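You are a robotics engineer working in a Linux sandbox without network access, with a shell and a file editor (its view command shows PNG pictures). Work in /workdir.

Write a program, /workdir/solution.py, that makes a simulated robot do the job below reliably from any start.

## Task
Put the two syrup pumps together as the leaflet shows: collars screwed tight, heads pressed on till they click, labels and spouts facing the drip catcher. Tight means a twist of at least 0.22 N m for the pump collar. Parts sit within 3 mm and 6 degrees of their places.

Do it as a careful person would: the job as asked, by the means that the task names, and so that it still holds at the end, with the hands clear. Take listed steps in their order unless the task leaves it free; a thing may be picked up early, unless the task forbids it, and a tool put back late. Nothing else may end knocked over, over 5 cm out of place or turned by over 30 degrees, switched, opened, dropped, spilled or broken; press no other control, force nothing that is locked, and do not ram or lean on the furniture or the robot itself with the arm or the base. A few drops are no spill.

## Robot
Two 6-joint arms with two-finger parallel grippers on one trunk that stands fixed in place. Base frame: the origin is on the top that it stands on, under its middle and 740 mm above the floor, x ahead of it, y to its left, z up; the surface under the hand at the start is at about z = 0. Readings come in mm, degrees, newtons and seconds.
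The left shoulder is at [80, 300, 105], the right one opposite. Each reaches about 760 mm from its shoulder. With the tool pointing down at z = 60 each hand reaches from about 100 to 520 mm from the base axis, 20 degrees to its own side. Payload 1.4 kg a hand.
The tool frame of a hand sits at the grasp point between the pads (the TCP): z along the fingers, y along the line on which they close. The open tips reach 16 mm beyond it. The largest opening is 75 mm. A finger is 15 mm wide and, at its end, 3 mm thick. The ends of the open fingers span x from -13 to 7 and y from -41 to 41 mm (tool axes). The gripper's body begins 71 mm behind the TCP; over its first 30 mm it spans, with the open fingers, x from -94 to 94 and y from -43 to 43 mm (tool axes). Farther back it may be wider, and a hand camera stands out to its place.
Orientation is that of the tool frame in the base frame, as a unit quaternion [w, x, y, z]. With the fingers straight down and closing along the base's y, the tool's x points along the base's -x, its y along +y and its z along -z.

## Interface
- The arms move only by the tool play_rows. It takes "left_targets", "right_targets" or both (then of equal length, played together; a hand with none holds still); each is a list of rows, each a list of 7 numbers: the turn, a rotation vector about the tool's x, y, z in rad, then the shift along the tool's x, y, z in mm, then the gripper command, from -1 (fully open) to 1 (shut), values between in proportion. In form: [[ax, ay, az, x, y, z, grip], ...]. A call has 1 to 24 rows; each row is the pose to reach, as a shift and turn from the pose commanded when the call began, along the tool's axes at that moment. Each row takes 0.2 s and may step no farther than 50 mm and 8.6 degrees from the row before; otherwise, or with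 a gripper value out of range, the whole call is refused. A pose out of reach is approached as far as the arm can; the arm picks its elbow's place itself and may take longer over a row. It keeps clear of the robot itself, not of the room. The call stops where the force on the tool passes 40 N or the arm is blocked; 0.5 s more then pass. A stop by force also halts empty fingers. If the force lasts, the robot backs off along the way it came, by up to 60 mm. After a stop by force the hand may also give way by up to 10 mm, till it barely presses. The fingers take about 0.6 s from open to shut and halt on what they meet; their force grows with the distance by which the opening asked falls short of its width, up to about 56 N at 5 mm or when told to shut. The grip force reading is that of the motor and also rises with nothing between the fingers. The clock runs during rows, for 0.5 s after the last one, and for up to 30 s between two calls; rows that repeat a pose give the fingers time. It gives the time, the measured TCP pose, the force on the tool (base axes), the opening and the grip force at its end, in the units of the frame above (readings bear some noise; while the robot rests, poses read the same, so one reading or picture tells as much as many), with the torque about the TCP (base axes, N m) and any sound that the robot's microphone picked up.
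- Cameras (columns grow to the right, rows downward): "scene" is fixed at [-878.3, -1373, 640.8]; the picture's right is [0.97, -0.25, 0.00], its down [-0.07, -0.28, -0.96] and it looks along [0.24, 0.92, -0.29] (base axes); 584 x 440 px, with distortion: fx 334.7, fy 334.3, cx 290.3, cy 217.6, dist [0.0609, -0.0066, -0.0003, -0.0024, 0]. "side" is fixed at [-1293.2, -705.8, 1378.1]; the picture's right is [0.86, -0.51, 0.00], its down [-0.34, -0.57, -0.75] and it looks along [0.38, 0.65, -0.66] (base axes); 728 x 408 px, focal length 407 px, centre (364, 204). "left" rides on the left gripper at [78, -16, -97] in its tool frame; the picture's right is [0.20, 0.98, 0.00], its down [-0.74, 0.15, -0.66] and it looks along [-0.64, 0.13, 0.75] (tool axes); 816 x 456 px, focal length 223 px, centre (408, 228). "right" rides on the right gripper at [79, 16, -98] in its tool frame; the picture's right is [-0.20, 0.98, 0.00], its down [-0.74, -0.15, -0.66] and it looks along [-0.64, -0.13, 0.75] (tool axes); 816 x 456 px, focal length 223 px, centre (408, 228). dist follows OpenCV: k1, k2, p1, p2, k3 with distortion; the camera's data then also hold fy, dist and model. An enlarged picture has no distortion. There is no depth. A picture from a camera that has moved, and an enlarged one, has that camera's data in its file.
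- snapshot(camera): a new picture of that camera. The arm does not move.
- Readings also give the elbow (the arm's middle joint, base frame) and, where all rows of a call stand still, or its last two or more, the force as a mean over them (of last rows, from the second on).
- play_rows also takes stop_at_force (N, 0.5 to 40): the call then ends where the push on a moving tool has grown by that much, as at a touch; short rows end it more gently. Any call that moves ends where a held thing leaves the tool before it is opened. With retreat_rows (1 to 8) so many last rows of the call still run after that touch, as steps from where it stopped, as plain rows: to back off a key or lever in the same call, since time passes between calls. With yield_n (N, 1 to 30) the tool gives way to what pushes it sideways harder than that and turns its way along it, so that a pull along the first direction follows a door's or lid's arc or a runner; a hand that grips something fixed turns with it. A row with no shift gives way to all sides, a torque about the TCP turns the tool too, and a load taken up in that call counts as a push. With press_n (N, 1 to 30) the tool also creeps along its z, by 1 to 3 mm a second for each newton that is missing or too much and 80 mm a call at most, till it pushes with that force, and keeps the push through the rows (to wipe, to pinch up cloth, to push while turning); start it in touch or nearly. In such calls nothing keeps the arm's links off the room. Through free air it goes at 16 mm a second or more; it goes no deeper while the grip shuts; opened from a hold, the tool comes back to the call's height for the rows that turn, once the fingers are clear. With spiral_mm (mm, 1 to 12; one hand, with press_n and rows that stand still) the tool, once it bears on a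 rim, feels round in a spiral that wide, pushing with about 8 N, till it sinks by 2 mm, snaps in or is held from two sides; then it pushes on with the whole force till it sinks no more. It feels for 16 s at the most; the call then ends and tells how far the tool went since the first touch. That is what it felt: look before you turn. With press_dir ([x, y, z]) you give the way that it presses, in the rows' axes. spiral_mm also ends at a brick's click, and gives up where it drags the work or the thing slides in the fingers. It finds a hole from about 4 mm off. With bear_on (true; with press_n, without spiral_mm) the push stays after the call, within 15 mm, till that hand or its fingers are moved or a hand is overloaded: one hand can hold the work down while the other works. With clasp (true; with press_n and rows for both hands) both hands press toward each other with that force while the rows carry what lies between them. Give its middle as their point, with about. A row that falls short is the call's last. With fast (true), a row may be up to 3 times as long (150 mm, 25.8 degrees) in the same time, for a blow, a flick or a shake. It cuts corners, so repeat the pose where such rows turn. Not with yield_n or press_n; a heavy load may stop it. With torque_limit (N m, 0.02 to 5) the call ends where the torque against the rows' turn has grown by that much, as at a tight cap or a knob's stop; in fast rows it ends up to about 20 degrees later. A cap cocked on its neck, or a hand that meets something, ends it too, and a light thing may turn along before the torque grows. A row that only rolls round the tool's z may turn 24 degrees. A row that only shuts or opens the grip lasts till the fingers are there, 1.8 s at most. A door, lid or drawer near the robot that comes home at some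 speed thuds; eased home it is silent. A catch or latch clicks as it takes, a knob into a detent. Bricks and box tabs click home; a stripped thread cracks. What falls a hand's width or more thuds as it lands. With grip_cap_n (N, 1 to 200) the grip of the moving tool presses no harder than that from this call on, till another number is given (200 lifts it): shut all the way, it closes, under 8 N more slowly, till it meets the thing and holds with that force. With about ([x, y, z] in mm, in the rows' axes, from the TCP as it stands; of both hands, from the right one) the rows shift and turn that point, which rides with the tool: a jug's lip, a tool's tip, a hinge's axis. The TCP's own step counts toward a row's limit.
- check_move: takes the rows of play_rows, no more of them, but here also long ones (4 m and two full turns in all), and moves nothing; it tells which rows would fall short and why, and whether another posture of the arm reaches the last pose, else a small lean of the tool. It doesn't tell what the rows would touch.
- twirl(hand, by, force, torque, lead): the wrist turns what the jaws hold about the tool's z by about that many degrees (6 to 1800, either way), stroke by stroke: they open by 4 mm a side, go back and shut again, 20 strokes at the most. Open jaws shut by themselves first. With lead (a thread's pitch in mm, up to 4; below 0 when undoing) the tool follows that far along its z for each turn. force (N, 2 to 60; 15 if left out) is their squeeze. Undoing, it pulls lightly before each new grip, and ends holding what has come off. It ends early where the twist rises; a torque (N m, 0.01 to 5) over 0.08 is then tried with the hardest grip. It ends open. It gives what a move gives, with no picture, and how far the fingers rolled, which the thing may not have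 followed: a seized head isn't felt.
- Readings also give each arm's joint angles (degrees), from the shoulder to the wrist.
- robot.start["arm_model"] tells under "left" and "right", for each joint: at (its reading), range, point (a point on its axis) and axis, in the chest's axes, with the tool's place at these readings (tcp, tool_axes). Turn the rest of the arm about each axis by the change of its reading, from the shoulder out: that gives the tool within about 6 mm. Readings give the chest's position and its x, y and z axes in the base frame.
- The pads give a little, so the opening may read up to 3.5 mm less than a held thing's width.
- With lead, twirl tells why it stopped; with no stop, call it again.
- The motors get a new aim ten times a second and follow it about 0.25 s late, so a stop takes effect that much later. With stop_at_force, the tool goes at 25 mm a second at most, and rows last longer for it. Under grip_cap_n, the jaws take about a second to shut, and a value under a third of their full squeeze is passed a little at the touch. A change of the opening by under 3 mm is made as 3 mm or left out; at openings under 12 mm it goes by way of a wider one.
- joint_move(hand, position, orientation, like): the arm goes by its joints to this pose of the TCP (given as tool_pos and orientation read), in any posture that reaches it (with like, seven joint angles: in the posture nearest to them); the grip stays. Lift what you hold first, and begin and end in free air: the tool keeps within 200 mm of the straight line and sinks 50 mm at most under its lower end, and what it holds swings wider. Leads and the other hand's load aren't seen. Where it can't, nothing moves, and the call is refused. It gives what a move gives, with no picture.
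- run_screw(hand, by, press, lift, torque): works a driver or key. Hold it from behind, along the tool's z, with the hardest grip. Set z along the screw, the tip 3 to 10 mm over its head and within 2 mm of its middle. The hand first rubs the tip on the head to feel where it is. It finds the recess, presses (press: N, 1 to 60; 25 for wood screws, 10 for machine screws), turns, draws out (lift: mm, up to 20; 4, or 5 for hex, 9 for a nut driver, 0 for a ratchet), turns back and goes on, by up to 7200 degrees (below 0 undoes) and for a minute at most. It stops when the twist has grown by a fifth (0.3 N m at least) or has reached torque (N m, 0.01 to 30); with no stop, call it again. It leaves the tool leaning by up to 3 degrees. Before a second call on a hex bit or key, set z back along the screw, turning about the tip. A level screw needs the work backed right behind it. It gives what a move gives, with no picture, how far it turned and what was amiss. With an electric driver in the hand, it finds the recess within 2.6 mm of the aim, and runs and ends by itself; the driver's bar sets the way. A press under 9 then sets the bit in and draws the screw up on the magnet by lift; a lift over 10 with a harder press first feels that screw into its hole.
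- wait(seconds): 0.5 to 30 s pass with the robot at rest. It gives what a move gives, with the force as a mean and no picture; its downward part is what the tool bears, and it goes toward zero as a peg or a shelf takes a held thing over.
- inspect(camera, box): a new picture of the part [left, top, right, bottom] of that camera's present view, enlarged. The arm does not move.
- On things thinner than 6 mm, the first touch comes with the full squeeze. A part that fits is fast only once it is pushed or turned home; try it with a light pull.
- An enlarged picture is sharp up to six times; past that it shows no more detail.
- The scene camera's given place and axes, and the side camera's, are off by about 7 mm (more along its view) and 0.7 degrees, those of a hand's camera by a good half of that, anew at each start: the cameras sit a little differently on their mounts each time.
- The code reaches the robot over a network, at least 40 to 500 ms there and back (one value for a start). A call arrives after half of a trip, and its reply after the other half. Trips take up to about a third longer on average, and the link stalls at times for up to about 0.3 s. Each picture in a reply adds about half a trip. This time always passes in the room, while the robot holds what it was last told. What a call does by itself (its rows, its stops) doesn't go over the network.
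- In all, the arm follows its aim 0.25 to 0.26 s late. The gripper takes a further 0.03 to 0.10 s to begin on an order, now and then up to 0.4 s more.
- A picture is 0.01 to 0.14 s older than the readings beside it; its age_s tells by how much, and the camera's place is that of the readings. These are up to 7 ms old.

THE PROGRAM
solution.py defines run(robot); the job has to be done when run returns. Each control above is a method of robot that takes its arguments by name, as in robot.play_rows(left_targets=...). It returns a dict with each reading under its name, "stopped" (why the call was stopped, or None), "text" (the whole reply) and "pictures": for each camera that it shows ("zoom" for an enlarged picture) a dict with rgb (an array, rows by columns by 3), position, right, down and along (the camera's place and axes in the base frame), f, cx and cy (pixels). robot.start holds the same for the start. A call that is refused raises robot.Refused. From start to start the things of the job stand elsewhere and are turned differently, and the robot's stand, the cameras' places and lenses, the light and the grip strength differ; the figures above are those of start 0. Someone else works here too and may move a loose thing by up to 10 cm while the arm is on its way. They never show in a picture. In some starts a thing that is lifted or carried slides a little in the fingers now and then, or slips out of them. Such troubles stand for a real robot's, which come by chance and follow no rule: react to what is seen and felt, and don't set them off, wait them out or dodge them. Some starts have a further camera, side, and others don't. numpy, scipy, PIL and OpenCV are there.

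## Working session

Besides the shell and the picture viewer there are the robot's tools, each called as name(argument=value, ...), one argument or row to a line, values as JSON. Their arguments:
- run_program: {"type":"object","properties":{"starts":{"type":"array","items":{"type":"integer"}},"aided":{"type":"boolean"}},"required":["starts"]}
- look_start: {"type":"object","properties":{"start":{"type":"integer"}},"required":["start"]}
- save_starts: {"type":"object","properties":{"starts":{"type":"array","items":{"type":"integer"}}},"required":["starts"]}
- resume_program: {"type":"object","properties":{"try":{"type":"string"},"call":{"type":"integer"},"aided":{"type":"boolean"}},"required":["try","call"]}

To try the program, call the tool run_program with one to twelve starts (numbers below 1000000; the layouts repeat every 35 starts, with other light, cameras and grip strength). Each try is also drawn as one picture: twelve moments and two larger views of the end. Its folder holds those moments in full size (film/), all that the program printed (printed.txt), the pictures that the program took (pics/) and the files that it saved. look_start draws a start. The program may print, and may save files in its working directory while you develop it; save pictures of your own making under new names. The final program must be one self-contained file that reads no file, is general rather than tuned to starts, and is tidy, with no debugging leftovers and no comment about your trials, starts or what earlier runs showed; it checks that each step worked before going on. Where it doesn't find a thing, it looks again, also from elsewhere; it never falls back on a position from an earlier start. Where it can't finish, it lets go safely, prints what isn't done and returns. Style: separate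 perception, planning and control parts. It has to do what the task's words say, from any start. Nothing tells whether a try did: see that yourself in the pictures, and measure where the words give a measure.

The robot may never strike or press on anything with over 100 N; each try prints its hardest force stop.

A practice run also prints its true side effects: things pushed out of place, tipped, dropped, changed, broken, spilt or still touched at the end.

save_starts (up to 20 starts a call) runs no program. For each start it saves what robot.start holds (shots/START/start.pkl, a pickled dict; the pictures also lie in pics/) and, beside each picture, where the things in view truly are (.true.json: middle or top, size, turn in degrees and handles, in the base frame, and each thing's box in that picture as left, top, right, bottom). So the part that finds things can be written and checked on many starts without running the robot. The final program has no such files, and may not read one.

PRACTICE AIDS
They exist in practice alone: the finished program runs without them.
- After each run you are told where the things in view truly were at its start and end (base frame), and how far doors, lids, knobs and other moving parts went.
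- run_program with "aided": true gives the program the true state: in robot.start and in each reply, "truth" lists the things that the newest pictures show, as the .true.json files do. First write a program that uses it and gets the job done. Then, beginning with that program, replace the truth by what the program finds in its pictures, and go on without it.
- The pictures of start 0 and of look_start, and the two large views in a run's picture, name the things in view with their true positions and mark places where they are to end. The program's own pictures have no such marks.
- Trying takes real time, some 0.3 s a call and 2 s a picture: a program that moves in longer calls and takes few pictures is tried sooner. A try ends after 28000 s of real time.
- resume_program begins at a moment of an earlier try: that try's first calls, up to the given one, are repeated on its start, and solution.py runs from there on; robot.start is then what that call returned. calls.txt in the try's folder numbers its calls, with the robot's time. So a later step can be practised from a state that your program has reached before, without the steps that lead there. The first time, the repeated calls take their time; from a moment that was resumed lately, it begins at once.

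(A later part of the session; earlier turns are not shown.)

```bash
cd /workdir && cat src/e_finding.py src/f_scene.py
```

```text
# ======================================================================================
# Perception: finding things by their colours
# ======================================================================================

TABLE, GREY, WHITE, DARK, BLUE, BROWN, YELLOW, SPECKLED = range(8)
LEVELS = np.array([4.0, 9.0, 15.0, 22.0, 30.0, 42.0, 56.0, 72.0, 95.0, 120.0])
CELL = 3.0
WORK_AREA = np.array([[-39.0, -780.0], [720.0, 840.0]])


@dataclass(frozen=True)
class Look:
    """How many things of a kind there are, and how they show.

    period: the turn after which one looks alike (0 if it is round). support: the share of its
    edges that pictures usually show. tilts: how it can rest, the usual way first.
    """
    count: int
    colour: int
    period: float
    support: float
    tilts: tuple = (0,)


LOOKS = {
    "leaflet": Look(2, WHITE, 360, 0.4),
    "brown jar": Look(1, BROWN, 90, 0.36),
    "honey jar": Look(1, YELLOW, 90, 0.36),
    "drainer": Look(2, BLUE, 360, 0.48),
    "stand": Look(1, GREY, 360, 0.5),
    "catcher": Look(1, GREY, 180, 0.62, (0, 180)),
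    "barrel": Look(2, WHITE, 0, 0.6, (85,)),
    "plunger": Look(2, WHITE, 0, 0.55, (0, 94)),
    "collar": Look(2, DARK, 0, 0.62, (0, 180, 90)),
    "head": Look(2, GREY, 360, 0.62, (0, 180, 110, -110)),
    "spring": Look(2, SPECKLED, 0, 0.42, (0, 90)),
}


def resting(kind, tilt=0.0, x=0.0, y=0.0, yaw=0.0):
    """The pose of a thing that lies on the table with its middle over (x, y)."""
    shape = SHAPES[kind]
    rotation = turn(2, yaw) @ turn(1 if kind == "head" else 0, tilt)
    middle = rotation @ shape.middle
    return pose(rotation, (x - middle[0], y - middle[1], -(shape.surface @ rotation[2]).min()))


def ramp(values, low, high):
    return np.clip((values - low) / (high - low), 0, 1)


def tones(view):
    """Brightness, redness and yellowness of each pixel, on logarithmic scales."""
    red, green, blue = np.moveaxis(np.log(smoothed(view, 1) + 4), -1, 0)
    return np.stack([(red + green + blue) / 3, red - green, green - blue], -1)


def robot_mask(view):
    if "robot" not in view.cache:
        view.cache["robot"] = covered(view, [*view.own_hand(), *view.robot], 3)
    return view.cache["robot"]


def table_tone(view):
    """The typical tone of the table in a view."""
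    pixels, depth = view.project(np.mgrid[0:440:8, -430:430:8, 0:1].reshape(3, -1).T.astype(float))
    column, row = np.round(pixels[view.inside(pixels, depth)]).astype(int).T
    free = ~robot_mask(view)[row, column]
    samples = tones(view)[row[free], column[free]] if free.sum() > 50 else tones(view)[::4, ::4].reshape(-1, 3)
    warm = samples[(np.abs(samples[:, 1] - 0.23) < 0.14) & (np.abs(samples[:, 2] - 0.37) < 0.14)]
    return np.median(warm if len(warm) > len(samples) / 5 else samples, 0)


def colour_shares(view):
    """How far each pixel has each of the colours, judged against the table's tone."""
    bright, red, yellow = np.moveaxis(tones(view) - table_tone(view), -1, 0)
    detail = np.abs(bright - cv2.GaussianBlur(bright, (0, 0), 4.0))
    blue = ramp(-red, 0.19, 0.25)
    grey = ramp(-0.55 * red - 0.83 * yellow, 0.05, 0.15) * (1 - blue)
    return np.stack([1 - ramp(np.hypot(red, yellow), 0.06, 0.14), grey, grey * ramp(bright, -0.5, 0.1),
                     grey * ramp(-bright, -0.45, 0.1), blue,
                     ramp(red, 0.12, 0.25) * ramp(-red, -0.9, -0.7) * ramp(-yellow, -0.9, -0.65),
                     ramp(yellow, 0.5, 0.8) * ramp(-red, -0.6, -0.4),
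                     ramp(cv2.GaussianBlur(detail, (0, 0), 1.2), 0.04, 0.14) * ramp(-yellow, -0.25, -0.1) * (1 - blue)],
                    -1).astype(np.float32)


class Evidence:
    """The colours that several views agree on, at each cell and level over a part of the table."""

    def __init__(self, views, hidden=(), area=WORK_AREA):
        self.corner, self.size = area[0], ((area[1] - area[0]) / CELL).astype(int)
        self.cells = cells = np.moveaxis(np.indices(self.size), 0, -1) * CELL + self.corner
        self.taken = np.zeros(self.size, np.uint8)
        sums = np.zeros((len(LEVELS), *self.size, 9), np.float32)
        for view in views:
            free = np.float32(~(robot_mask(view) | covered(view, hidden, 2)))[..., None]
            shares = np.concatenate([colour_shares(view) * free, free], -1)
            slant = np.hypot(norm(cells - view.eye[:2]), view.eye[2])
            ahead = (cells - view.eye[:2]) @ view.camera[:2, 2] + (40 - view.eye[2]) * view.camera[2, 2] > 60
            weight = np.float32(ahead * np.minimum(1, 400 / slant) ** 3 * np.minimum(1, view.eye[2] / slant / 0.6))
            lens = np.array([[view.focal, 0, view.centre[0]], [0, view.focal, view.centre[1]], [0, 0, 1]])
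            for level, total in zip(LEVELS, sums):
                plane = np.column_stack([(0, CELL, 0), (CELL, 0, 0), np.append(self.corner, level) - view.eye])
                total += weight[..., None] * cv2.warpPerspective(
                    shares, lens @ view.camera[:3, :3].T @ plane, tuple(map(int, self.size[::-1])),
                    flags=cv2.INTER_LINEAR | cv2.WARP_INVERSE_MAP)
        self.seen = sums[..., -1]
        self.shares = np.moveaxis(sums[..., :-1] / (self.seen[..., None] + 0.02), -1, 0)
        self.ground = self.shares[TABLE] + self.shares[BLUE]

    def explain(self, thing):
        """Takes a known thing out of the evidence; only a drainer may have other things on it."""
        footprint = np.zeros(self.size, np.uint8)
        for skin in thing.shape.skins:
            outline = np.round((apply(thing.pose, skin)[:, :2] - self.corner) / CELL).astype(np.int32)
            cv2.fillConvexPoly(footprint, cv2.convexHull(np.ascontiguousarray(outline[:, ::-1])), 1)
        self.taken |= footprint
        self.shares[BLUE if thing.kind == "drainer" else slice(GREY, None)] *= ~ndimage.binary_dilation(footprint)

    def _mean(self, volume, cells, offsets):
        """Mean of a volume over offsets (x, y in mm and a level's number) from each cell."""
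        where = np.clip(cells[:, None] + np.round(offsets[:, :2] / CELL).astype(int), 0, self.size - 1)
        return volume[offsets[:, 2].astype(int), where[..., 0], where[..., 1]].mean(1)

    def candidates(self, kind, tilt, count):
        """The best places, as (score, pose), where the kind's colour fills its form and stops around it."""
        look, radius = LOOKS[kind], SHAPES[kind].radius
        inner, outer = template(kind, tilt)
        volume = self.shares[look.colour] ** 2
        surround = np.maximum(volume, 0.7 - self.ground)
        stride = max(int(radius / 45), 1)
        core = inner[np.argmin(norm(inner[:, :2]) + 0.01 * inner[:, 2])]
        likely = ndimage.maximum_filter(volume[int(core[2])], 2 * int(norm(core[:2]) / CELL) + 3) > 0.12
        cells = np.argwhere(likely[::stride, ::stride]) * stride
        period = look.period or (360 if tilt % 180 else 1)
        found = []
        for yaw in np.arange(0, period, np.clip(500 / radius, 4, 15)):
            within, around = inner @ turn(2, yaw).T, outer @ turn(2, yaw).T
            best = cells[np.argsort(self._mean(surround, cells, around[::10]) - self._mean(volume, cells, within[::8]))[:1000]]
            score = self._mean(volume, best, within) - self._mean(surround, best, around)
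            found += [(score[k], *best[k] * CELL + self.corner, yaw) for k in np.argsort(-score)[:500]]
        found, chosen = np.array(sorted(found, reverse=True)).reshape(-1, 4), []
        while len(found) and len(chosen) < count and found[0, 0] > 0.08:
            score, x, y, yaw = found[0]
            chosen.append((score, resting(kind, tilt, x, y, yaw)))
            found = found[(norm(found[:, 1:3] - (x, y)) > 0.6 * radius) | (np.abs(wrap(found[:, 3] - yaw, period)) > 50)]
        return chosen

    def clutter(self):
        """A body that encloses all that is neither bare table nor explained."""
        unknown = ~ndimage.binary_dilation(self.taken, iterations=4) & (self.seen[0] > 0.05)
        filled = np.logical_and.accumulate(self.shares[TABLE, :7] < 0.25) & unknown
        filled = ndimage.binary_opening(filled, np.ones((1, 4, 4)))[:, ::2, ::2]
        heights = np.where(filled, LEVELS[:7, None, None] + 5, -1).max(0)
        return Body(Relief(heights, 2 * CELL), shift(*self.corner))


class Relief(Shape):
    """A shape given by its height over each cell of a grid."""

    def __init__(self, heights, step):
        levels = np.arange(0, 96, step)
        self.heights, self.step = heights, step
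        self.grid = np.float32((ndimage.distance_transform_edt(levels > heights[..., None]) - 0.5) * step)
        self.low, self.high = np.zeros(3), (np.array(self.grid.shape) - 1) * step
        self.middle, self.radius = self.high / 2, norm(self.high) / 2


@lru_cache(maxsize=None)
def template(kind, tilt):
    """Offsets (x, y, level's number) that lie within a resting thing, and just around it."""
    shape, frame = SHAPES[kind], resting(kind, tilt)
    ticks = np.linspace(-1, 1, 121) * (shape.radius + 12)
    offsets = np.stack(np.meshgrid(ticks, ticks, np.arange(len(LEVELS)), indexing="ij"), -1).reshape(-1, 3)
    points = apply(inverse(frame), np.column_stack([offsets[:, :2], LEVELS[offsets[:, 2].astype(int)]]))
    distance = np.min([solid.distance(points) for solid in shape.solids], 0)
    inside = distance < -0.5
    footprint = np.repeat(distance.reshape(-1, len(LEVELS)).min(1), len(LEVELS))
    around = (footprint > 4) & (footprint < 12) & np.isin(offsets[:, 2], np.unique(offsets[inside, 2])[:3])
    if kind == "leaflet":
        front = (points[:, 1] < -65) & (offsets[:, 2] == 0)
        inside, around = (distance < 1.5) & front, (footprint > 4) & (footprint < 25) & front
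    if kind == "plunger":
        inside &= points[:, 2] > 28
        around = (distance > 3) & (distance < 8) & (points[:, 2] > 28)
    if kind == "head" and tilt == 0:
        spout_level = LEVELS[offsets[:, 2].astype(int)] == 22
        inside, around = inside & spout_level, (distance > 3) & (distance < 10) & spout_level
    pick = np.random.default_rng(0).choice
    return offsets[pick(np.flatnonzero(inside), 120)], offsets[pick(np.flatnonzero(around), 120)]
# ======================================================================================
# Perception: the things on the table
# ======================================================================================

JARS = ("brown jar", "honey jar")


@dataclass(eq=False)
class Thing(Body):
    """A body of a known kind; fitted tells that it has reached its place in the assembly."""
    kind: str
    fitted: bool = False


def heading_axes(frame):
    """Axes whose z is vertical and whose x is the level direction across the frame's z."""
    across = np.cross(UP, frame[:3, 2]) if 20 < lean_of(frame) < 160 else frame[:3, 0] * (1, 1, 0)
    return np.column_stack([unit(across), np.cross(UP, unit(across)), UP])


def loose_freedom(thing, spread, height, lean):
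    """Likely motions of a thing that rests near its pose: spread and height in mm, lean in degrees."""
    lying, is_round = 20 < lean_of(thing.pose) < 160, LOOKS[thing.kind].period == 0
    spin = 0.0 if is_round and not lying else min(np.degrees(1.3 * spread / thing.shape.radius), 10)
    return freedom([lean, 0.0 if is_round and lying else lean, spin], [spread, spread, height], heading_axes(thing.pose))


def overlap(first, second):
    """How deep the first body reaches into the second, taken without its hollows."""
    if norm(first.middle - second.middle) > first.shape.radius + second.shape.radius:
        return 0.0
    points = apply(inverse(second.pose), np.vstack([apply(first.pose, first.shape.surface), first.middle]))
    return -min(solid.distance(points).min() for solid in second.shape.solids)


def nearest_views(views, body, count):
    showing = [view for view in views if view.inside(*view.project(body.middle), border=-20)]
    return sorted(showing, key=lambda view: norm(view.eye - body.middle) / view.focal)[:count]


def label_votes(jar, views, occluders):
    """For each of a jar's four sides: how much of it the views show, and how white its label's place is."""
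    across, up = np.meshgrid(np.linspace(0.15, 0.85, 8), np.linspace(0.15, 0.85, 6))
    spots = LABEL[0] + np.outer(across, LABEL[1] - LABEL[0]) + np.outer(up, LABEL[3] - LABEL[0])
    votes = np.zeros((4, 2))
    for side, view in itertools.product(range(4), views):
        frame = jar.pose @ pose(turn(2, 90 * side))
        points = apply(frame, spots)
        pixels, depth = view.project(points)
        seen = view.inside(pixels, depth)
        for other in (*view.own_hand(), *view.robot, *occluders):
            seen[seen] = ~other.hides(points[seen], view.eye, 3.0)
        facing = -frame[:3, 1] @ unit(view.eye - points.mean(0))
        if facing > 0.15 and seen.sum() > 5:
            colours = view.rgb[tuple(np.round(pixels[seen]).astype(int).T[::-1])] + 4.0
            weight = seen.mean() * min(facing * view.focal / depth.mean() * 4, 1) ** 2
            votes[side] += weight * np.array([1, np.mean(colours[:, 2] / colours[:, 0] > 0.55)])
    return votes


class Scene:
    """All that is known to be on the table."""

    def __init__(self):
        self.things, self.clutter, self.extent = [], None, None

    def of(self, *kinds):
        return [thing for thing in self.things if thing.kind in kinds]

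    def others(self, *things):
        return [other for other in self.things if other not in things]

    def obstacles(self, *without):
        return self.others(*without) + ROBOT_BASE + ([self.clutter] if self.clutter else [])

    def evidence(self, views, area=WORK_AREA):
        evidence = Evidence(views, self.of("leaflet", *JARS), area)
        for thing in self.things:
            evidence.explain(thing)
        return evidence

    def _guesses(self, kind, evidence, tilts):
        guesses = [guess for tilt in tilts for guess in evidence.candidates(kind, tilt, 4 + 3 * LOOKS[kind].count)]
        if kind == "plunger":
            guesses += [(0.5, drainer.pose @ shift(DRAINER_SOCKET_X, 0, DRAINER_FLOOR)) for drainer in self.of("drainer")]
        return [(score, Thing(SHAPES[kind], frame, kind)) for score, frame in guesses]

    def _refined(self, guess, views):
        """The guess fitted to the views, and its support as a share of what is usual."""
        look, views = LOOKS[guess.kind], nearest_views(views, guess, 9)
        height, lean = {"barrel": (4, 5), "head": (5, 3)}.get(guess.kind, (2.5, 0.3))
        for spread, needed in ((np.clip(guess.shape.radius / 10, 4, 12), 0.55), (3, 0)):
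            fit = fit_pose(guess, loose_freedom(guess, spread, height, lean), views, self.things, most=100)
            guess, support = replace(guess, pose=fit.pose), fit.support / look.support * (fit.seen > 30)
            if support < needed:
                break
        return guess, support

    def _best_apart(self, found, count):
        """The best of the found things that leave room for each other and for the known ones."""
        chosen = []
        for _, support, thing in sorted(found, key=lambda entry: -entry[0]):
            rivals = [other for other in self.things if (thing.kind, other.kind) != ("plunger", "drainer")]
            rivals += [other for _, other in chosen]
            if support > 0.68 and len(chosen) < count and all(
                    overlap(thing, other) < 4 for other in rivals):
                chosen.append((support, thing))
        return chosen

    def search(self, kind, evidence, views, tilts):
        """Adds the things of a kind that are missing, as far as the views show them."""
        look, guesses, found = LOOKS[kind], self._guesses(kind, evidence, tilts), []
        missing = look.count - len(self.of(kind))
        for attempt, share in enumerate((0, 1 / 2, 1 / 4, 3 / 4, 0, 1 / 2)):
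            for score, guess in guesses:
                jitter = RANDOM.normal(size=6) * (0, 0, 3, 2, 2, 0) * attempt + (0, 0, share * look.period, 0, 0, 0)
                pivot = guess.pose[:3, 3] if kind == "head" else guess.middle
                thing, support = self._refined(replace(guess, pose=displaced(guess.pose, pivot, jitter)), views)
                found.append((support + 0.6 * score, support, thing))
            chosen = self._best_apart(found, missing)
            sure = [thing for support, thing in chosen if support > 1]
            if kind == "leaflet" or (len(sure) == missing and kind not in JARS):
                break
            guesses = guesses[:1] if sure and kind in JARS else [
                (score, guess) for score, guess in guesses if score > 0.5 * guesses[0][0]
                and all(norm(guess.middle - thing.middle) > thing.shape.radius for thing in sure)]
        for _, thing in chosen:
            self.things.append(thing)
            evidence.explain(thing)

    def take_stock(self, views):
        """Finds all things that are missing, the large ones first, and what else lies about."""
        evidence = self.evidence(views)
        for kind, look in LOOKS.items():
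            if len(self.of(kind)) < look.count:
                self.search(kind, evidence, views, look.tilts[:1])
            if kind == JARS[-1]:
                evidence = self.evidence(views)
        self.clutter = evidence.clutter()
        places = np.array([thing.middle[:2] for thing in self.things if thing.kind in HOLDS] + [[150, 0], [400, 0]])
        self.extent = np.array([[120, places[:, 1].min()], [min(places[:, 0].max(), 520), places[:, 1].max()]])
```

```bash
cd /workdir && cat src/g_paths.py src/h_grasps.py src/k_arm.py
```

```text
# ======================================================================================
# Planning: clearance and paths
# ======================================================================================

CRUISE_HEIGHT, PATH_MARGIN = 155.0, 18.0


@lru_cache(maxsize=None)
def hand_points(opening):
    """Points that cover the hand, in the tool frame, and the room to leave around each."""
    fingers = np.vstack([apply(body.pose, FINGER.solids[0].surface(9.0)) for body in finger_bodies(np.eye(4), opening)])
    tips = np.vstack([apply(body.pose, FINGER.solids[0].surface(4.0)) for body in finger_bodies(np.eye(4), opening)])
    points = np.vstack([tips[tips[:, 2] > -2], fingers[fingers[:, 2] <= -2], PALM.surface[::4], HAND_CAMERA.surface[::6]])
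    return points, np.clip(-points[:, 2] / 20 - 1, 0, 5)


@dataclass
class Space:
    """Where one arm may move, with its jaws at some opening and perhaps a load (posed in the tool frame)."""
    model: ArmModel
    obstacles: list
    opening: float
    load: Body = None
    floor: float = 0.0
    keep_level: bool = False

    def postures(self, tools):
        """Joint readings for the tool poses; NaN where the arm can't take them with some reserve."""
        joints = self.model.motor_angles(tools)
        return np.where((joint_margin(joints) > 1.5)[..., None] & (joints[..., 2:3] > 24), joints, np.nan)

    def _parts(self, joints):
        """The hand with its load, and the links, each as points per posture and the room they need."""
        points, room = hand_points(round(self.opening))
        if self.load:
            carried = apply(self.load.pose, self.load.shape.surface[::3])
            points, room = np.vstack([points, carried]), np.concatenate([room, np.zeros(len(carried))])
        tools, pivots = self.model.tool(joints), arm_frames(self.model.hand, joints)[0]
        links = [(pivots[:, k] + (pivots[:, k + 1] - pivots[:, k]) * share, LINK_RADII[k - 1])
                 for k, shares in ((1, (0.6, 0.8, 1.0)), (2, (0.2, 0.4, 0.6, 0.8)), (3, (0, 0.5, 1))) for share in shares]
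        return [(points @ tools[:, :3, :3].transpose(0, 2, 1) + tools[:, None, :3, 3], room),
                (np.stack([link[0] for link in links], 1), np.array([link[1] for link in links]))]

    def survey(self, joints, enough=25.0):
        """For postures (N, 6): the least distance to anything, up to enough, and the lowest height."""
        parts = self._parts(joints)
        lowest = np.min([(points[..., 2] - room).min(1) for points, room in parts], 0)
        least = np.minimum(lowest - self.floor, enough)
        for points, room in parts:
            low, high = points.min(1) - room.max() - enough, points.max(1) + room.max() + enough
            for body in self.obstacles:
                body_low, body_high = body.bounds
                rows = np.flatnonzero(((low < body_high) & (high > body_low)).all(1))
                reach = (room + enough)[:, None]
                row, column = np.nonzero(((points[rows] > body_low - reach) & (points[rows] < body_high + reach)).all(-1))
                if len(row):
                    np.minimum.at(least, rows[row], body.distance(points[rows[row], column]) - room[column])
        return least, lowest

    def clearance(self, joints, enough=25.0):
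        """Least distance to anything for postures of any batch shape; -99 where there is no posture."""
        valid = np.isfinite(joints).all(-1)
        least = np.full(valid.shape, -99.0)
        if valid.any():
            least[valid] = self.survey(joints[valid], enough)[0]
        return least

    def _levelled(self, joints, first_tool):
        """The postures changed so that the load stays as upright as it is at the first tool pose."""
        tools = self.model.tool(joints)
        leaning = tools[:, :3, :3] @ first_tool[2, :3]
        righting = unit(np.cross(leaning, UP)) * np.arccos(np.clip(leaning[:, 2:], -1, 1))
        fade = np.clip(np.arange(len(joints))[::-1] / 3, 0, 1)[:, None]
        return self.model.motor_angles(pose(Rotation.from_rotvec(righting * fade).as_matrix() @ tools[:, :3, :3],
                                            tools[:, :3, 3]))

    def _through(self, corners):
        legs = [np.linspace(a, b, int((np.abs(b - a) * (1, 1, 1, 0.6, 0.5, 0.4)).max() / 2.2) + 2)[1:]
                for a, b in zip(corners[:-1], corners[1:])]
        path = np.vstack([corners[0], *legs])
        return self._levelled(path, self.model.tool(corners[0])) if self.keep_level else path

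    def _passable(self, path, margin, height):
        """Whether a path keeps the margin and the height, as far as its two ends allow."""
        if joint_margin(path[1:-1]).min(initial=9) < 0.5 or np.abs(np.diff(path, axis=0)).max() > 25:
            return False
        least, lowest = self.survey(path)
        travel = np.concatenate([[0], np.cumsum(norm(np.diff(self.model.tool(path)[:, :3, 3], axis=0)))])
        ends = ((0, travel), (-1, travel[-1] - travel))
        needed = np.min([np.minimum(least[end] - 1 + 0.12 * gone, margin) for end, gone in ends], 0)
        high = np.min([np.minimum(lowest[end] - 30 + 0.6 * gone, height) for end, gone in ends], 0)
        return bool((least >= needed).all() and (lowest >= high).all())

    def route(self, start, goal):
        """Postures that lead clear of everything from start to goal, or None."""
        for margin, height, tries in ((PATH_MARGIN, CRUISE_HEIGHT, 40), (PATH_MARGIN / 2, 0.0, 120)):
            for attempt in range(tries):
                corners = np.array([start, goal]) if attempt == 0 else self._detour(start, goal, attempt)
                path = self._through(corners)
                if self._passable(path, margin, height):
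                    return path
        return None

    @staticmethod
    def _detour(start, goal, attempt):
        """Corners of a way that rises between start and goal, wilder with each attempt."""
        vias = start + (goal - start) * np.sort(RANDOM.uniform(0, 0.3, (2, 1)) + [[0], [0.7]], 0)
        vias[:, 1] -= min(6 * attempt, RANDOM.uniform(15, 50))
        vias += RANDOM.normal(size=(2, 6)) * min(max(attempt - 5, 0) * 0.7, 18) * (0.6, 0.5, 1, 1, 0.7, 1)
        return np.vstack([start, np.clip(vias, JOINT_LOW + (4, 4, 25, 4, 20, 4), JOINT_HIGH - (4, 4, 4, 4, 20, 4)), goal])
# ======================================================================================
# Planning: grasps, ways to a part's place, and places to look from
# ======================================================================================

PAD = np.array([-3.0, 0.0, 8.0])
SPARE_OPENING, APPROACH, LIFT, REGRASP_COST = 16.0, 55.0, 25.0, 3.0
ALL_ROUND, ALL_TILTS = range(0, 360, 15), range(-180, 180, 10)


@dataclass(frozen=True)
class Hold:
    """A place on a part where the pads may close, in the part's frame.

    The pads' middle is at least at height, and the fingertips reach down to lowest at most. The hand
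    comes from any of the turns about the part's z, tilted from that axis by any of the tilts.
    """
    width: float
    height: float
    lowest: float
    turns: tuple = ALL_ROUND
    tilts: tuple = ALL_TILTS
    offsets: tuple = (0,)
    cost: float = 0.0
    for_fitting: bool = True


JAR_HOLDS = [Hold(56, 98, 0, (0, 90, 180, 270), range(-30, 100, 10)),
             Hold(32.2, 0, 121, tilts=range(-30, 100, 10), cost=1.2)]
HOLDS = {
    "catcher": [Hold(53.2, 8, 3.5, (0, 180), range(-30, 50, 10), (-40, -20, 0, 20, 40))],
    "brown jar": JAR_HOLDS,
    "honey jar": JAR_HOLDS,
    "barrel": [Hold(32.4, 119.5, 0, tilts=range(-180, 180, 5)), Hold(22, 72, 0, cost=1.0, for_fitting=False)],
    "spring": [Hold(14, 0, 14)],
    "plunger": [Hold(8, 0, 50)],
    "collar": [Hold(42, 16, 10)],
    "head": [Hold(28, 20, 11, range(0, 360, 10))],
}


@dataclass(frozen=True, eq=False)
class Grasp:
    """A tool pose in a part's frame. Grasps of one family differ only by the part's symmetry."""
    pose: np.ndarray
    hold: Hold
    family: int
    cost: float


def grasp_pose(height, azimuth, tilt, offset=0.0):
    """The tool pose that puts the pads' middle on a point of a part's x-z plane."""
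    return pose(turn(2, azimuth)) @ shift(offset, 0, height) @ pose(turn(1, -np.asarray(tilt)) @ TOOL_DOWN) @ shift(*-PAD)


def tip_depth(tilt):
    """How far the fingertips reach below the pads' middle."""
    return 10 * abs(np.sin(np.radians(tilt))) + 8 * np.cos(np.radians(tilt))


@lru_cache(maxsize=None)
def grasps_of(kind):
    """All grasps of a kind in which the hand touches the part with its pads alone."""
    period, families, grasps = 360 if kind in JARS else LOOKS[kind].period, {}, []
    for hold in HOLDS[kind]:
        shut, room = hand_points(round(hold.width + 1))
        wide = hand_points(round(hold.width + SPARE_OPENING))[0]
        points = np.vstack([shut] + [wide - (0, 0, back) for back in (0, 12, 24)])
        for azimuth, tilt, offset in itertools.product(hold.turns, hold.tilts, hold.offsets):
            frame = grasp_pose(max(hold.height, hold.lowest + tip_depth(tilt)), azimuth, tilt, offset)
            if (SHAPES[kind].distance(apply(frame, points)) - np.tile(room, 4) * (points[:, 2] < -70)).min() > -0.3:
                family = families.setdefault((hold, tilt, offset, period and azimuth % period), len(families))
                grasps.append(Grasp(frame, hold, family, hold.cost + abs(offset) / 60))
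    return grasps


@dataclass
class Place:
    """Where a part is to rest.

    It is brought down from rise above that and let go at drop above it, by jaws that open by spare.
    """
    pose: np.ndarray
    drop: float = 0.0
    rise: float = LIFT
    final: bool = False
    spare: float = SPARE_OPENING


@dataclass
class Move:
    """One carrying of a part: with which hand and grasp, and to which place."""
    hand: str
    grasp: Grasp
    place: Place


def posture_cost(hand, joints):
    """How unwelcome postures are: near a joint's end, stretched, in the wrist's dead point or loose at the shoulder."""
    slack = 1 - ramp(np.abs(gravity_torques(hand, np.nan_to_num(joints))[..., 1]), 0.6, 1.5)
    return (3 * (1 - ramp(joint_margin(joints), 2, 14)) ** 2 + 2 * (1 - ramp(joints[..., 2], 24, 50)) ** 2
            + 3 * ramp(np.abs(joints[..., 4] - 90), 50, 88) ** 2 + 0.5 * slack)


def crowding_cost(space, joints):
    """How unwelcome postures (N, stations, 6) are for their nearness to things and to the table."""
    least, lowest = (values.reshape(joints.shape[:2]).min(1) for values in space.survey(joints.reshape(-1, 6), 12.0))
    cost = 4 * (1 - ramp(least, 0, 12)) ** 2 + 2 * (1 - ramp(lowest, 1, 4)) ** 2
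    return np.where((least > 0.8) & (lowest > 1.0), cost, np.inf)


def hidden_from(eyes, point, occluders):
    """Which eyes can't see a point."""
    probes = point + (eyes[:, None] - point) * np.linspace(0.1, 1, 24)[:, None]
    near = [other for other in occluders if norm(other.middle - point) < other.shape.radius + 300]
    return np.any([np.zeros(len(eyes), bool)] + [other.distance(probes).min(1) < 1 for other in near], 0)


class Planner:
    """Chooses how to bring one thing to its place, by way of free spots on the table if need be."""

    def __init__(self, scene, models, thing):
        self.scene, self.models, self.thing = scene, models, thing
        self.grasps, self.obstacles = grasps_of(thing.kind), scene.obstacles(thing)
        self.frames = np.array([grasp.pose for grasp in self.grasps])
        self.families = np.array([grasp.family for grasp in self.grasps])
        self.widths = np.array([grasp.hold.width for grasp in self.grasps])

    def costs(self, place, hand):
        """For each grasp: the cost of gripping, or letting go of, the thing at a place."""
        tools = moved(place.pose @ self.frames, (0, 0, place.drop))
        stations = np.stack([tools, tools @ shift(z=-APPROACH / 2), tools @ shift(z=-APPROACH),
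                             moved(tools, (0, 0, place.rise - place.drop))], 1)
        usable = (np.abs(tools[:, 2, 1]) < 0.27) & (tools[:, 2, 2] < 0.3) & (joint_margin(joint_angles(hand, tools)) > -3)
        usable &= [grasp.hold.for_fitting or not place.final for grasp in self.grasps]
        costs = np.full(len(tools), np.inf)
        for width in np.unique(self.widths[usable]):
            space = Space(self.models[hand], self.obstacles, width + place.spare, floor=-99.0)
            index = np.flatnonzero(usable & (self.widths == width))
            joints = space.postures(stations[index])
            smooth = np.abs(joints - joints[:, :1]).max((1, 2)) < 50
            index, joints = index[smooth], joints[smooth]
            if len(index):
                costs[index] = posture_cost(hand, joints).max(1) + crowding_cost(space, joints)
        index = np.flatnonzero(np.isfinite(costs))
        if not place.final:
            eyes = (stations[index, 2] @ CAMERA_MOUNT[hand])[:, :3, 3]
            occluders = [other for other in self.scene.others(self.thing) if other.kind != "drainer"]
            costs[index] += 2.0 * hidden_from(eyes, apply(place.pose, self.thing.shape.middle), occluders)
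        return costs + 3 * np.abs(tools[:, 2, 1]) + 0.4 * (1 + tools[:, 2, 2])

    def _options(self, place):
        """For each hand and family: the least cost at a place, and the grasp that has it."""
        least = np.full((2, self.families.max() + 1), np.inf)
        which = np.zeros(least.shape, int)
        for row, hand in enumerate(HANDS):
            costs = self.costs(place, hand) + [grasp.cost / 2 for grasp in self.grasps]
            for index in np.argsort(-costs):
                least[row, self.families[index]], which[row, self.families[index]] = costs[index], index
        return least, which

    def free_spots(self, turning):
        """Resting places for the thing with room around them, in no order."""
        kind, (low, high) = self.thing.kind, self.scene.extent
        for _ in range(3000):
            tilt = RANDOM.choice(LOOKS[kind].tilts) if turning else LOOKS[kind].tilts[0]
            body = Body(self.thing.shape, resting(kind, tilt, *RANDOM.uniform(low, high), RANDOM.uniform(0, 360)))
            points = apply(body.pose, body.shape.surface[::4])
            if all(other.distance(points).min() > 24 for other in self.obstacles
                   if norm(other.middle - body.middle) < other.shape.radius + body.shape.radius + 24):
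                yield Place(body.pose)

    def _move(self, start, end, place):
        total = start[0] + end[0]
        row, family = np.unravel_index(np.argmin(total), total.shape)
        taken, left = self.grasps[start[1][row, family]], self.grasps[end[1][row, family]]
        return total.min(), Move(HANDS[row], taken, replace(place, pose=place.pose @ left.pose @ inverse(taken.pose)))

    def next_move(self, goal, shunned=None):
        """The first move of the cheapest way to the goal, or None. A shunned move's like is avoided."""
        start, end = self._options(Place(self.thing.pose)), self._options(goal)
        if shunned:
            start[0][HANDS.index(shunned.hand), shunned.grasp.family] += REGRASP_COST
        best, stops = self._move(start, end, goal), []
        if not (np.isfinite(start[0]).any() and np.isfinite(end[0]).any()):
            return None
        overturned = self.thing.kind != "barrel" and lean_of(self.thing.pose) > 30
        for count, spot in enumerate(self.free_spots(overturned)):
            if best[0] < start[0].min() + end[0].min() + REGRASP_COST + count / 12 or count > 150:
                break
            options = self._options(spot)
            (before, move), after = self._move(start, options, spot), (options[0] + end[0]).min()
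            ways = [(before + after + REGRASP_COST, move)]
            for other_before, other_move, other_options, other_after in stops:
                between = (options[0] + other_options[0]).min() + 2 * REGRASP_COST
                ways += [(before + between + other_after, move), (other_before + between + after, other_move)]
            best = min([best] + ways, key=lambda way: way[0])
            stops.append((before, move, options, after))
        return best[1] if np.isfinite(best[0]) else None


def viewpoints(space, start, point, occluders, facing=None, distance=200.0, elevations=(20, 70)):
    """Postures from which the camera shows a point, the most convenient first.

    facing is a level direction from the point toward the camera, if that matters.
    """
    count, hand = 1500, space.model.hand
    azimuth = RANDOM.uniform(0, 360, count) if facing is None else (
        np.degrees(np.arctan2(facing[1], facing[0])) + RANDOM.uniform(-60, 60, count))
    sight = (turn(2, azimuth) @ turn(1, -90 - RANDOM.uniform(*elevations, count)) @ turn(2, RANDOM.uniform(0, 360, count)))
    off_middle = turn(1, RANDOM.uniform(-25, 25, count)) @ turn(0, -RANDOM.uniform(14, 26, count))
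    cameras = pose(sight @ off_middle, point - sight[..., 2] * distance * RANDOM.uniform(0.85, 1.3, (count, 1)))
    joints = space.postures(cameras @ inverse(space.model.mount()))
    keep = np.flatnonzero(np.isfinite(joints).all(1))
    keep = keep[~hidden_from(cameras[keep, :3, 3], point, occluders)]
    keep = keep[space.clearance(joints[keep]) > 20]
    costs = posture_cost(hand, joints[keep]) + np.abs(joints[keep] - start).max(1) / 80
    if facing is not None:
        costs += 4 * (1 + unit(sight[keep, :2, 2]) @ facing[:2])
    return [(costs[k], joints[keep[k]]) for k in np.argsort(costs)[:6]]
# ======================================================================================
# Control: moving an arm and taking pictures
# ======================================================================================


class Setback(Exception):
    """A step didn't go as planned; the text says how."""


class Arm:
    """One arm: its latest readings, and motions given as true poses of the tool."""

    def __init__(self, robot, model):
        self.robot, self.model, self.hand = robot, model, model.hand
        self.grip, self.play, self.joints = -1.0, 0.0, None
        self.read(robot.start)

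    def read(self, reply, passed=()):
        w, x, y, z = reply[f"{self.hand}_orientation"]
        self.reading = pose(Rotation.from_quat([x, y, z, w]).as_matrix(), reply[f"{self.hand}_tool_pos"])
        before, self.joints = self.joints, joint_angles(self.hand, self.reading)
        if not np.isfinite(self.joints).all():
            self.joints = np.delete(reply[f"{self.hand}_joint angles"], 2)
        if before is not None:
            for swing in np.diff([before[0], *passed, self.joints[0]]):
                self.play = float(np.clip(self.play - swing / 0.12, -1, 1))
        self.opening, self.force = reply[f"{self.hand}_opening"], np.array(reply[f"{self.hand}_wrist_force"])
        self.torque, self.reply = np.array(reply[f"{self.hand}_wrist_torque"]), reply

    @property
    def tool(self):
        return self.model.tool(self.joints, self.play)

    def bodies(self):
        return arm_bodies(self.hand, self.joints, self.tool, self.opening)

    def _call(self, readings, **options):
        """Plays one call toward tool poses as the motors read them; returns why it stopped, if it did."""
        steps = inverse(self.reading) @ readings
        rows = np.column_stack([np.radians(rotation_vector(steps[:, :3, :3])), steps[:, :3, 3],
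                                np.full(len(steps), self.grip)])
        reply = self.robot.play_rows(**{f"{self.hand}_targets": rows.tolist()}, **options)
        swings = joint_angles(self.hand, readings)[:, 0]
        self.read(reply, [] if reply["stopped"] else swings[np.abs(swings - swings[-1]) > 0.5])
        return reply["stopped"]

    def follow(self, path, step=36.0, **options):
        """Moves through postures in rows of at most step mm; returns why it stopped, if it did."""
        ahead = tool_pose(self.hand, np.asarray(path))
        while True:
            poses = np.concatenate([self.reading[None], ahead])
            gaps = difference(poses[1:], poses[:-1])
            effort = np.concatenate([[0], np.cumsum(np.maximum(norm(gaps[:, :3]) / 7.8, norm(gaps[:, 3:]) / step) + 1e-6)])
            marks = np.linspace(0, effort[-1], int(effort[-1]) + 2)[1:]
            index = np.clip(np.searchsorted(effort, marks[:23]) - 1, 0, len(gaps) - 1)
            rows = [blend(poses[k], poses[k + 1], (mark - effort[k]) / (effort[k + 1] - effort[k]))
                    for k, mark in zip(index, marks)]
            stopped = self._call(np.array(rows + rows[-1:]), **options)
            if stopped or len(marks) <= 23:
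                return stopped
            ahead = ahead[index[-1]:]

    def line(self, tool, step=20.0, **options):
        """Moves the tool straight to a pose; returns why it stopped, if it did."""
        path = self.model.motor_angles(blend(self.tool, tool, np.linspace(0, 1, 7)[1:]), self.play)
        if not np.isfinite(path).all():
            raise Setback(f"the {self.hand} arm can't reach the pose")
        return self.follow(path, step, **options)

    def view(self, box=None):
        """A picture of the hand camera: the whole of it, or a box enlarged."""
        if box is None:
            picture = self.robot.snapshot(camera=self.hand)["pictures"][self.hand]
        else:
            picture = self.robot.inspect(camera=self.hand, box=[int(side) for side in box])["pictures"]["zoom"]
        axes = np.column_stack([picture["right"], picture["down"], picture["along"]])
        camera = pose(Rotation.from_matrix(axes).as_matrix(), picture["position"])
        joints = joint_angles(self.hand, camera @ inverse(CAMERA_MOUNT[self.hand]))
        return View(self.hand, np.ascontiguousarray(picture["rgb"], np.uint8), picture["f"],
                    np.array([picture["cx"], picture["cy"]]) - 0.5, joints, self.play, self.opening,
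                    self.model.camera(joints, self.play), self.model.mount())
```

```bash
cd /workdir && cat dev.py devlog.py exp2.py exp3.py tplan.py tfind.py; ls runs pics | head -80
```

```text
import glob,pickle,sys,os,time,json
for _f in sorted(glob.glob('/workdir/src/[a-z]_*.py')): exec(compile(open(_f).read(),_f,'exec'))
np.set_printoptions(precision=2,suppress=True,linewidth=170)
from mont import mont
def unquat(q): return Rotation.from_quat([q[1],q[2],q[3],q[0]]).as_matrix()
def old_views(run):
    L=pickle.load(open(f'runs/{run}/log.pkl','rb'));V=[];play={h:0 for h in HANDS};last={h:0.4 for h in HANDS}
    for e in L:
        if e['kind']=='play':
            h=e['hand'];q=e['r'][h+'_joint angles'][0];play[h]=np.clip(play[h]-(q-last[h])/0.1,-1,1);last[h]=q;continue
        h=e['hand'];p=list(e['r']['pics'].values())[0]
        T=pose(Rotation.from_matrix(np.c_[p['right'],p['down'],p['along']]).as_matrix(),p['position'])
        v=View(h,cv2.imread(f"runs/{run}/im{e['n']:04d}.png")[...,::-1].copy(),p['f'],np.array([p['cx'],p['cy']])-0.5,joint_angles(h,T@inverse(CAMERA_MOUNT[h])),play[h],75.,T)
        v.n=e['n'];v.kind=e['kind'];V.append(v)
    return V
def cal_views(run):
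    D,M=pickle.load(open(f'pics/cal_{run}.pkl','rb'));V=[]
    for d in D:
        v=View(d['hand'],d['rgb'],d['focal'],d['centre'],d['joints'],d['play'],75.,d['camera']);v.mount=ArmModel(v.hand,M[v.hand]).mount();v.n=d['n'];v.kind=d['kind'];v.good=d['good'];V.append(v)
    return V
def truth0(run):
    L=pickle.load(open(f'runs/{run}/log.pkl','rb'));out={}
    for e in L:
        for t in e['r'].get('truth',[]): out[(t['name'],tuple(t['centre']))]=t
    return list(out.values())
def rectify(v,O,ex,ey,xr,yr,s=8,grid=10,gain=1.6):
    X,Y=np.meshgrid(np.arange(xr[0],xr[1],1/s),np.arange(yr[1],yr[0],-1/s));P=np.array(O)+X[...,None]*ex+Y[...,None]*ey
    uv,_=v.project(P);im=cv2.convertScaleAbs(cv2.remap(v.rgb,uv.astype('f4'),None,cv2.INTER_CUBIC)[...,::-1].copy(),alpha=gain)
    for x in range(int(np.ceil(xr[0]/grid))*grid,int(xr[1]),grid):
        for y in range(int(np.ceil(yr[0]/grid))*grid,int(yr[1])+1,grid): cv2.circle(im,(int((x-xr[0])*s),int((yr[1]-y)*s)),1,(0,255,0) if x and y else (0,0,255),-1)
    return im
def best_views(V,X,n=6,rad=0,key=None):
    c=[]
    for v in V:
        uv,d=v.project(np.array(X,float));r=rad*v.focal/max(d,1)
        if v.kind=='zoom' and v.good and v.inside(uv,d,r+2): c.append((key(v) if key else -v.focal/d,v))
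    return [v for _,v in sorted(c,key=lambda a:a[0])[:n]]
def draw(im,v,body,col=(0,255,0),others=(),sp=1,rad=0):
    eye=v.camera[:3,3];P,_=body.shape.edges(apply(inverse(body.pose),eye),sp);P=apply(body.pose,P)
    h=body.hides(P,eye,-0.35)
    for o in others: h|=o.hides(P,eye,0)
    uv,d=v.project(P[~h])
    for u in uv[v.inside(uv,d)]:
        if rad: cv2.circle(im,(int(round(u[0])),int(round(u[1]))),rad,col,-1)
        else: im[int(round(u[1])),int(round(u[0]))]=col
    return im
def bgr(v,gain=1.4): return cv2.convertScaleAbs(v.rgb[...,::-1].copy(),alpha=gain)
KIND={'syrup stand':'stand','drip catcher':'catcher','brown sugar jar':'brown jar','honey jar':'honey jar','pump barrel':'barrel','pump spring':'spring','pump plunger':'plunger','pump collar':'collar','pump head':'head','parts drainer':'drainer'}
def truth_body(t):
    k=KIND.get(t['name'])
    if k is None: return None,None
    S=SHAPES[k];R=turn(2,t['yaw'])@turn(0,t['tilt'])
    return k,Body(S,pose(R,np.array(t['centre'])-R@S.middle))
def crop(im,v,b,pad=1.15,size=300):
    uv,d=v.project(apply(b.pose,b.shape.surface));lo,hi=uv.min(0),uv.max(0);c=(lo+hi)/2;r=max((hi-lo).max()/2*pad,12)
    s=size/2/r;Mx=np.array([[s,0,size/2-c[0]*s],[0,s,size/2-c[1]*s]]);return Mx
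def overlay(v,b,others=(),size=300,gain=1.5,pad=1.15):
    Mx=crop(None,v,b,pad,size);im=cv2.warpAffine(bgr(v,gain),Mx,(size,size),flags=cv2.INTER_CUBIC)
    P,px,_,_=visible_edges(v,b,others,250)
    for u in px@Mx[:,:2].T+Mx[:,2]:
        if 0<=u[0]<size-1 and 0<=u[1]<size-1: im[int(round(u[1])),int(round(u[0]))]=(0,255,0)
    return im
def survey_views(run):
    V=[]
    for n,h,f,c,q,play,qo in pickle.load(open(f'runs/{run}/survey.pkl','rb')):
        m=ArmModel(h);v=View(h,cv2.imread(f'runs/{run}/im{n:04d}{h}.png')[...,::-1].copy(),f,c,q,play,75.,m.camera(q,play),m.mount());v.qo=qo;V.append(v)
    return V
def calibrated(run,redo=False):
    V=survey_views(run);p=f'pics/cal_{run}.pkl'
    if redo or not os.path.exists(p):
        c=Calibration();t=time.time()
        for v in V: c.add(v)
        r=c.solve();print(run,'miss %.2f'%r,len(c.pairs),sum(len(x[2]) for x in c.pairs),'%.1fs'%(time.time()-t));pickle.dump(([v.camera for v in V],{h:c.models[h].values for h in HANDS}),open(p,'wb'))
    C,M=pickle.load(open(p,'rb'));M={h:ArmModel(h,M[h]) for h in HANDS}
    for v,c in zip(V,C):
        v.camera=c;v.mount=M[v.hand].mount();o=OTHER[v.hand]
        v.robot=ROBOT_BASE+link_bodies(v.hand,v.joints)+arm_bodies(o,v.qo,M[o].tool(v.qo),75)
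    return V,M
def truths(run):
    out=[]
    for _,_,_,r in pickle.load(open(f'runs/{run}/log.pkl','rb')):
        for t in r.get('truth',[]):
            if not any(t['name']==o['name'] and norm(np.subtract(t['centre'],o['centre']))<5 for o in out): out.append(t)
    return out
RUNS=[f'008_start{s}' for s in (0,1,4,5,8,9,13,17)]
def aligned_truth(run):
    p=f'pics/al_{run}.pkl'
    if not os.path.exists(p):
        V,M=calibrated(run);B=[truth_body(t) for t in truths(run)];B=[(k,b) for k,b in B if k];a=[];c=[]
        for k,b in B:
            if k in('collar','head','catcher'):
                f=fit_pose(b,freedom([.3,.3,2],[8,8,2]),V);a.append(b.middle);c.append(apply(f.pose,b.shape.middle))
        a,c=np.array(a),np.array(c);a0,c0=a.mean(0),c.mean(0);u,w=(a-a0)[:,:2],(c-c0)[:,:2]
        R=turn(2,np.degrees(np.arctan2((u[:,0]*w[:,1]-u[:,1]*w[:,0]).sum(),(u*w).sum())));G=pose(R,c0-R@a0);print(run,'rigid residual',np.abs(apply(G,a)-c).max(0))
        pickle.dump((G,[(k,G@b.pose) for k,b in B]),open(p,'wb'))
    G,L=pickle.load(open(p,'rb'));return G,[(k,Body(SHAPES[k],T)) for k,T in L]
def load_scene(run):
    T,H=pickle.load(open(f'pics/scene_{run}.pkl','rb'));S=Scene();S.things=[Thing(SHAPES[k],p,k) for k,p in T];S.clutter=Body(Relief(H,2*CELL),shift(*WORK_AREA[0]));return S
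_ls=load_scene
def load_scene(run):
    S=_ls(run);p=np.array([t.middle[:2] for t in S.things if t.kind in HOLDS]);S.extent=np.array([[120,p[:,1].min()],[520,p[:,1].max()]]);return S

# ---------------------------------------------------------------- dev only
import pickle as _pk, time as _tm, traceback as _tb
class Logged:
    def __init__(s,robot):
        s._r=robot;s.start=robot.start;s.Refused=robot.Refused;s.log=[];s.n=0;s._rec('start',{},robot.start)
    def _rec(s,name,kw,r):
        d={k:v for k,v in r.items() if k!='pictures'};d['pictures']={}
        for c,p in r.get('pictures',{}).items():
            d['pictures'][c]={k:v for k,v in p.items() if k!='rgb'}
            cv2.imwrite(f'im{s.n:04d}{c}.png',p['rgb'][...,::-1])
        s.log.append((s.n,name,kw,d));s.n+=1
    def __getattr__(s,name):
        def call(**kw):
            r=getattr(s._r,name)(**kw);s._rec(name,kw,r);return r
        return call
    def save(s): _pk.dump(s.log,open('log.pkl','wb'))
np.set_printoptions(precision=1,suppress=True,linewidth=170)
SURVEY=np.array([[20,-25,127,35,37,86],[16,-9,110,59,50,110],[-6,23,29,79,112,111],[-81,3,98,76,48,109],[-54,-20,87,77,101,-101],[3,-11,109,79,133,-101],[53,-2,94,75,134,-96],[19,-11,112,73,135,-102]],float)
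PARK=np.array([-50,-35,70,60,90,0.])
def run(robot):
    R=Logged(robot);cal=Calibration();arms={h:Arm(R,cal.models[h]) for h in HANDS};out=[]
    unknown=Body(Shape([box((420,900),span(900),(0,285))]),shift())
    try:
        for h,a in arms.items(): a.line(pose(turn(1,-25)@TOOL_DOWN,(340,300*SIDE[h],235)),30)
        for h,a in arms.items():
            for k,q in enumerate([*SURVEY,PARK]):
                sp=Space(a.model,[unknown]+ROBOT_BASE+arms[OTHER[h]].bodies(),75,floor=155)
                t=_tm.time();p=sp.route(a.joints,q)
                if p is None: print('no route',h,k);continue
                st=a.follow(p,45);print(h,k,len(p),'%.1fs'%(_tm.time()-t),st,a.joints-q)
                if k<len(SURVEY):
                    v=a.view();out.append((R.n-1,h,v.focal,v.centre,v.joints,v.play,arms[OTHER[h]].joints))
    finally:
        R.save();_pk.dump(out,open('survey.pkl','wb'))
def run(robot):
    R=Logged(robot);h='right';a=Arm(R,ArmModel(h));rng=np.random.default_rng(1)
    aim=[a.reading.copy()]
    def raw(poses,grip=1,**o):
        s=inverse(aim[0])@np.array(poses);rows=np.c_[np.radians(rotation_vector(s[:,:3,:3])),s[:,:3,3],np.full(len(s),grip)]
        r=R.play_rows(right_targets=rows.tolist(),**o);aim[0]=poses[-1];a.read(r);return r
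    def to(T,n=1,hold=0,**o): return raw(list(blend(aim[0],T,np.arange(1,n+1)/n))+[T]*hold,**o)
    try:
        P=pose(turn(1,-30)@TOOL_DOWN,(410,-320,70));to(P,8,3,grip_cap_n=20)
        to(P);to(P,1,4)
        for k in range(8): to(moved(P,(0.7*(k+1),0,0)))
        for k in range(6): to(moved(P,(5.6,0.7*(k+1),0)))
        for k in range(14): to(moved(P,rng.normal(size=3)*5),2,k%2)
        q=joint_angles(h,P)
        for k in range(5):
            q1=q+rng.normal(size=6)*.5
            raw(list(tool_pose(h,q1+np.outer([1,1,-.8,-.8,.6,.6,-.45,-.45,.3,.3,-.15,-.15,0],[.6,.7,.9,1,.9,.9]))))
        P=moved(P,(0,0,-45));to(P,3)
        for k in range(10):
            r=to(moved(P,(0,0,-3*(k+1))))
            if r['stopped'] or a.force[2]>25: break
        to(moved(P,(0,0,5)),3)
        to(moved(P,(0,0,-30)),6,stop_at_force=5);to(aim[0]);to(moved(aim[0],(0,0,20)),2)
        d=(aim[0][:3,:3].T@-UP).tolist()
        to(moved(aim[0],(0,0,-15)),2)
        to(aim[0],1,5,press_n=10,press_dir=d);to(aim[0]);to(aim[0],1,5,press_n=25,press_dir=d);to(aim[0]);to(moved(aim[0],(0,0,40)),3)
    finally: R.save()
exec(open('dev.py').read())
for k in HOLDS:
    t=time.time();g=grasps_of(k);print(k,len(g),max(x.family for x in g)+1,'%.1fs'%(time.time()-t))
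def tilt(g): return np.degrees(np.arccos(-g.pose[2,2]))
for run in RUNS[int(sys.argv[1]):int(sys.argv[2])]:
    V,M=calibrated(run);G,B=aligned_truth(run);S=load_scene(run);st=S.of('stand')[0].pose
    for j in JARS:
        th=S.of(j)[0];c=[b for k,b in B if k==j][0];th.pose=th.pose@pose(turn(2,90*round(wrap(yaw_of(c.pose)-yaw_of(th.pose))/90)))
    J=[st@shift(x,SOCKET_Y,8) for x in(-46,46)]
    jobs=[('catcher',Place(st@shift(0,TRAY_Y-19,15.5),0,25,True,9))]+[(k,Place(j,0,55,True)) for k,j in zip(JARS,J)]
    for k,z,d,r in(('barrel',16,6,130),('spring',81,56,80),('plunger',111,0,50),('collar',126,0,72),('head',174,0,25)): jobs+=[(k,Place(j@shift(z=z),d,r,True)) for j in J]
    s=run
    for k,goal in jobs:
        th=min([t for t in S.of(k) if not t.fitted],key=lambda t:norm(t.middle-goal.pose[:3,3]));s+=' |'+k[:3]
        for it in range(4):
            t=time.time();P=Planner(S,M,th);m=P.next_move(goal)
            if m is None: s+=' NONE';break
            i=P.grasps.index(m.grasp)
            s+=' %s%.0f(%.1f,%.0fs)'%(m.hand[0],tilt(m.grasp),P.costs(Place(th.pose),m.hand)[i]+P.costs(m.place,m.hand)[i],time.time()-t);th.pose=m.place.pose
            if m.place.final: break
        th.pose=goal.pose@shift(0,19*(k=='catcher'),-7.5*(k=='catcher'));th.fitted=True
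    print(s,flush=True)
exec(open('dev.py').read())
for run in (RUNS[int(sys.argv[1]):int(sys.argv[2])]):
    V,M=calibrated(run);G,B=aligned_truth(run);t=time.time();S=Scene();S.take_stock(V);s='%s %.0fs '%(run,time.time()-t)
    pickle.dump(([(t.kind,t.pose) for t in S.things],S.clutter.shape.heights),open(f'pics/scene_{run}.pkl','wb'))
    for k,l in LOOKS.items():
        s+=' |'+k[:5]
        for b in S.of(k):
            c=[o for kk,o in B if kk==k and norm(o.middle-b.middle)<12]
            s+=' %.1f'%norm(c[0].middle-b.middle) if c else ' (%d,%d,%d)'%(*b.middle[:2],yaw_of(b.pose))
            if c and k in ('stand','head'): s+='/%.0f'%wrap(yaw_of(b.pose)-yaw_of(c[0].pose))
            if k in JARS and c:
                v=label_votes(b,V,S.others(b));i=int(round(wrap(yaw_of(c[0].pose)-yaw_of(b.pose))/90))%4
                s+=' ['+' '.join('%.1f:%.1f'%(x[0],x[1]/(x[0]+1e-6)) for x in np.roll(v,-i,0))+']'
        s+=' MISSING'*(l.count-len(S.of(k)))
    print(s,flush=True)
pics:
a.png
al_008_start0.pkl
al_008_start1.pkl
al_008_start13.pkl
al_008_start17.pkl
al_008_start4.pkl
al_008_start5.pkl
al_008_start8.pkl
al_008_start9.pkl
b.png
ba_007_start1.pkl
ba_007_start6.pkl
cal_007_start1.pkl
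cal_007_start6.pkl
cal_008_start0.pkl
cal_008_start1.pkl
cal_008_start13.pkl
cal_008_start17.pkl
cal_008_start4.pkl
cal_008_start5.pkl
cal_008_start8.pkl
cal_008_start9.pkl
fits.pkl
free_007_start1.pkl
free_007_start6.pkl
m0.png
m1.png
mask_left.png
mask_right.png
scene_008_start0.pkl
scene_008_start1.pkl
scene_008_start13.pkl
scene_008_start17.pkl
scene_008_start4.pkl
scene_008_start5.pkl
scene_008_start8.pkl
scene_008_start9.pkl
tracks_007_start1.pkl
tracks_007_start6.pkl

runs:
002_start1
003_start1
004_start1
005_start1
006_start1
006_start6
007_start1
007_start6
008_start0
008_start1
008_start13
008_start17
008_start4
008_start5
008_start8
008_start9
009_start0
009_start35
```

```bash
cd /workdir && ls start0/pics runs/008_start0 | head -60; python3 -c "
import json
for t in json.load(open('shots/0/pics/000_scene.true.json')) if True else []: print(t)
" | cut -c1-330 | head -30
```

```text
runs/008_start0:
calls.txt
film
film.png
im0000left.png
im0000right.png
im0000scene.png
im0000side.png
im0004left.png
im0006left.png
im0008left.png
im0010left.png
im0013left.png
im0015left.png
im0017left.png
im0019left.png
im0023right.png
im0025right.png
im0027right.png
im0029right.png
im0032right.png
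im0034right.png
im0036right.png
im0038right.png
log.pkl
pics
printed.txt
solution.py
survey.pkl

start0/pics:
000_left.json
000_left.png
000_right.json
000_right.png
000_scene.json
000_scene.png
000_side.json
000_side.png
time_s
things
```

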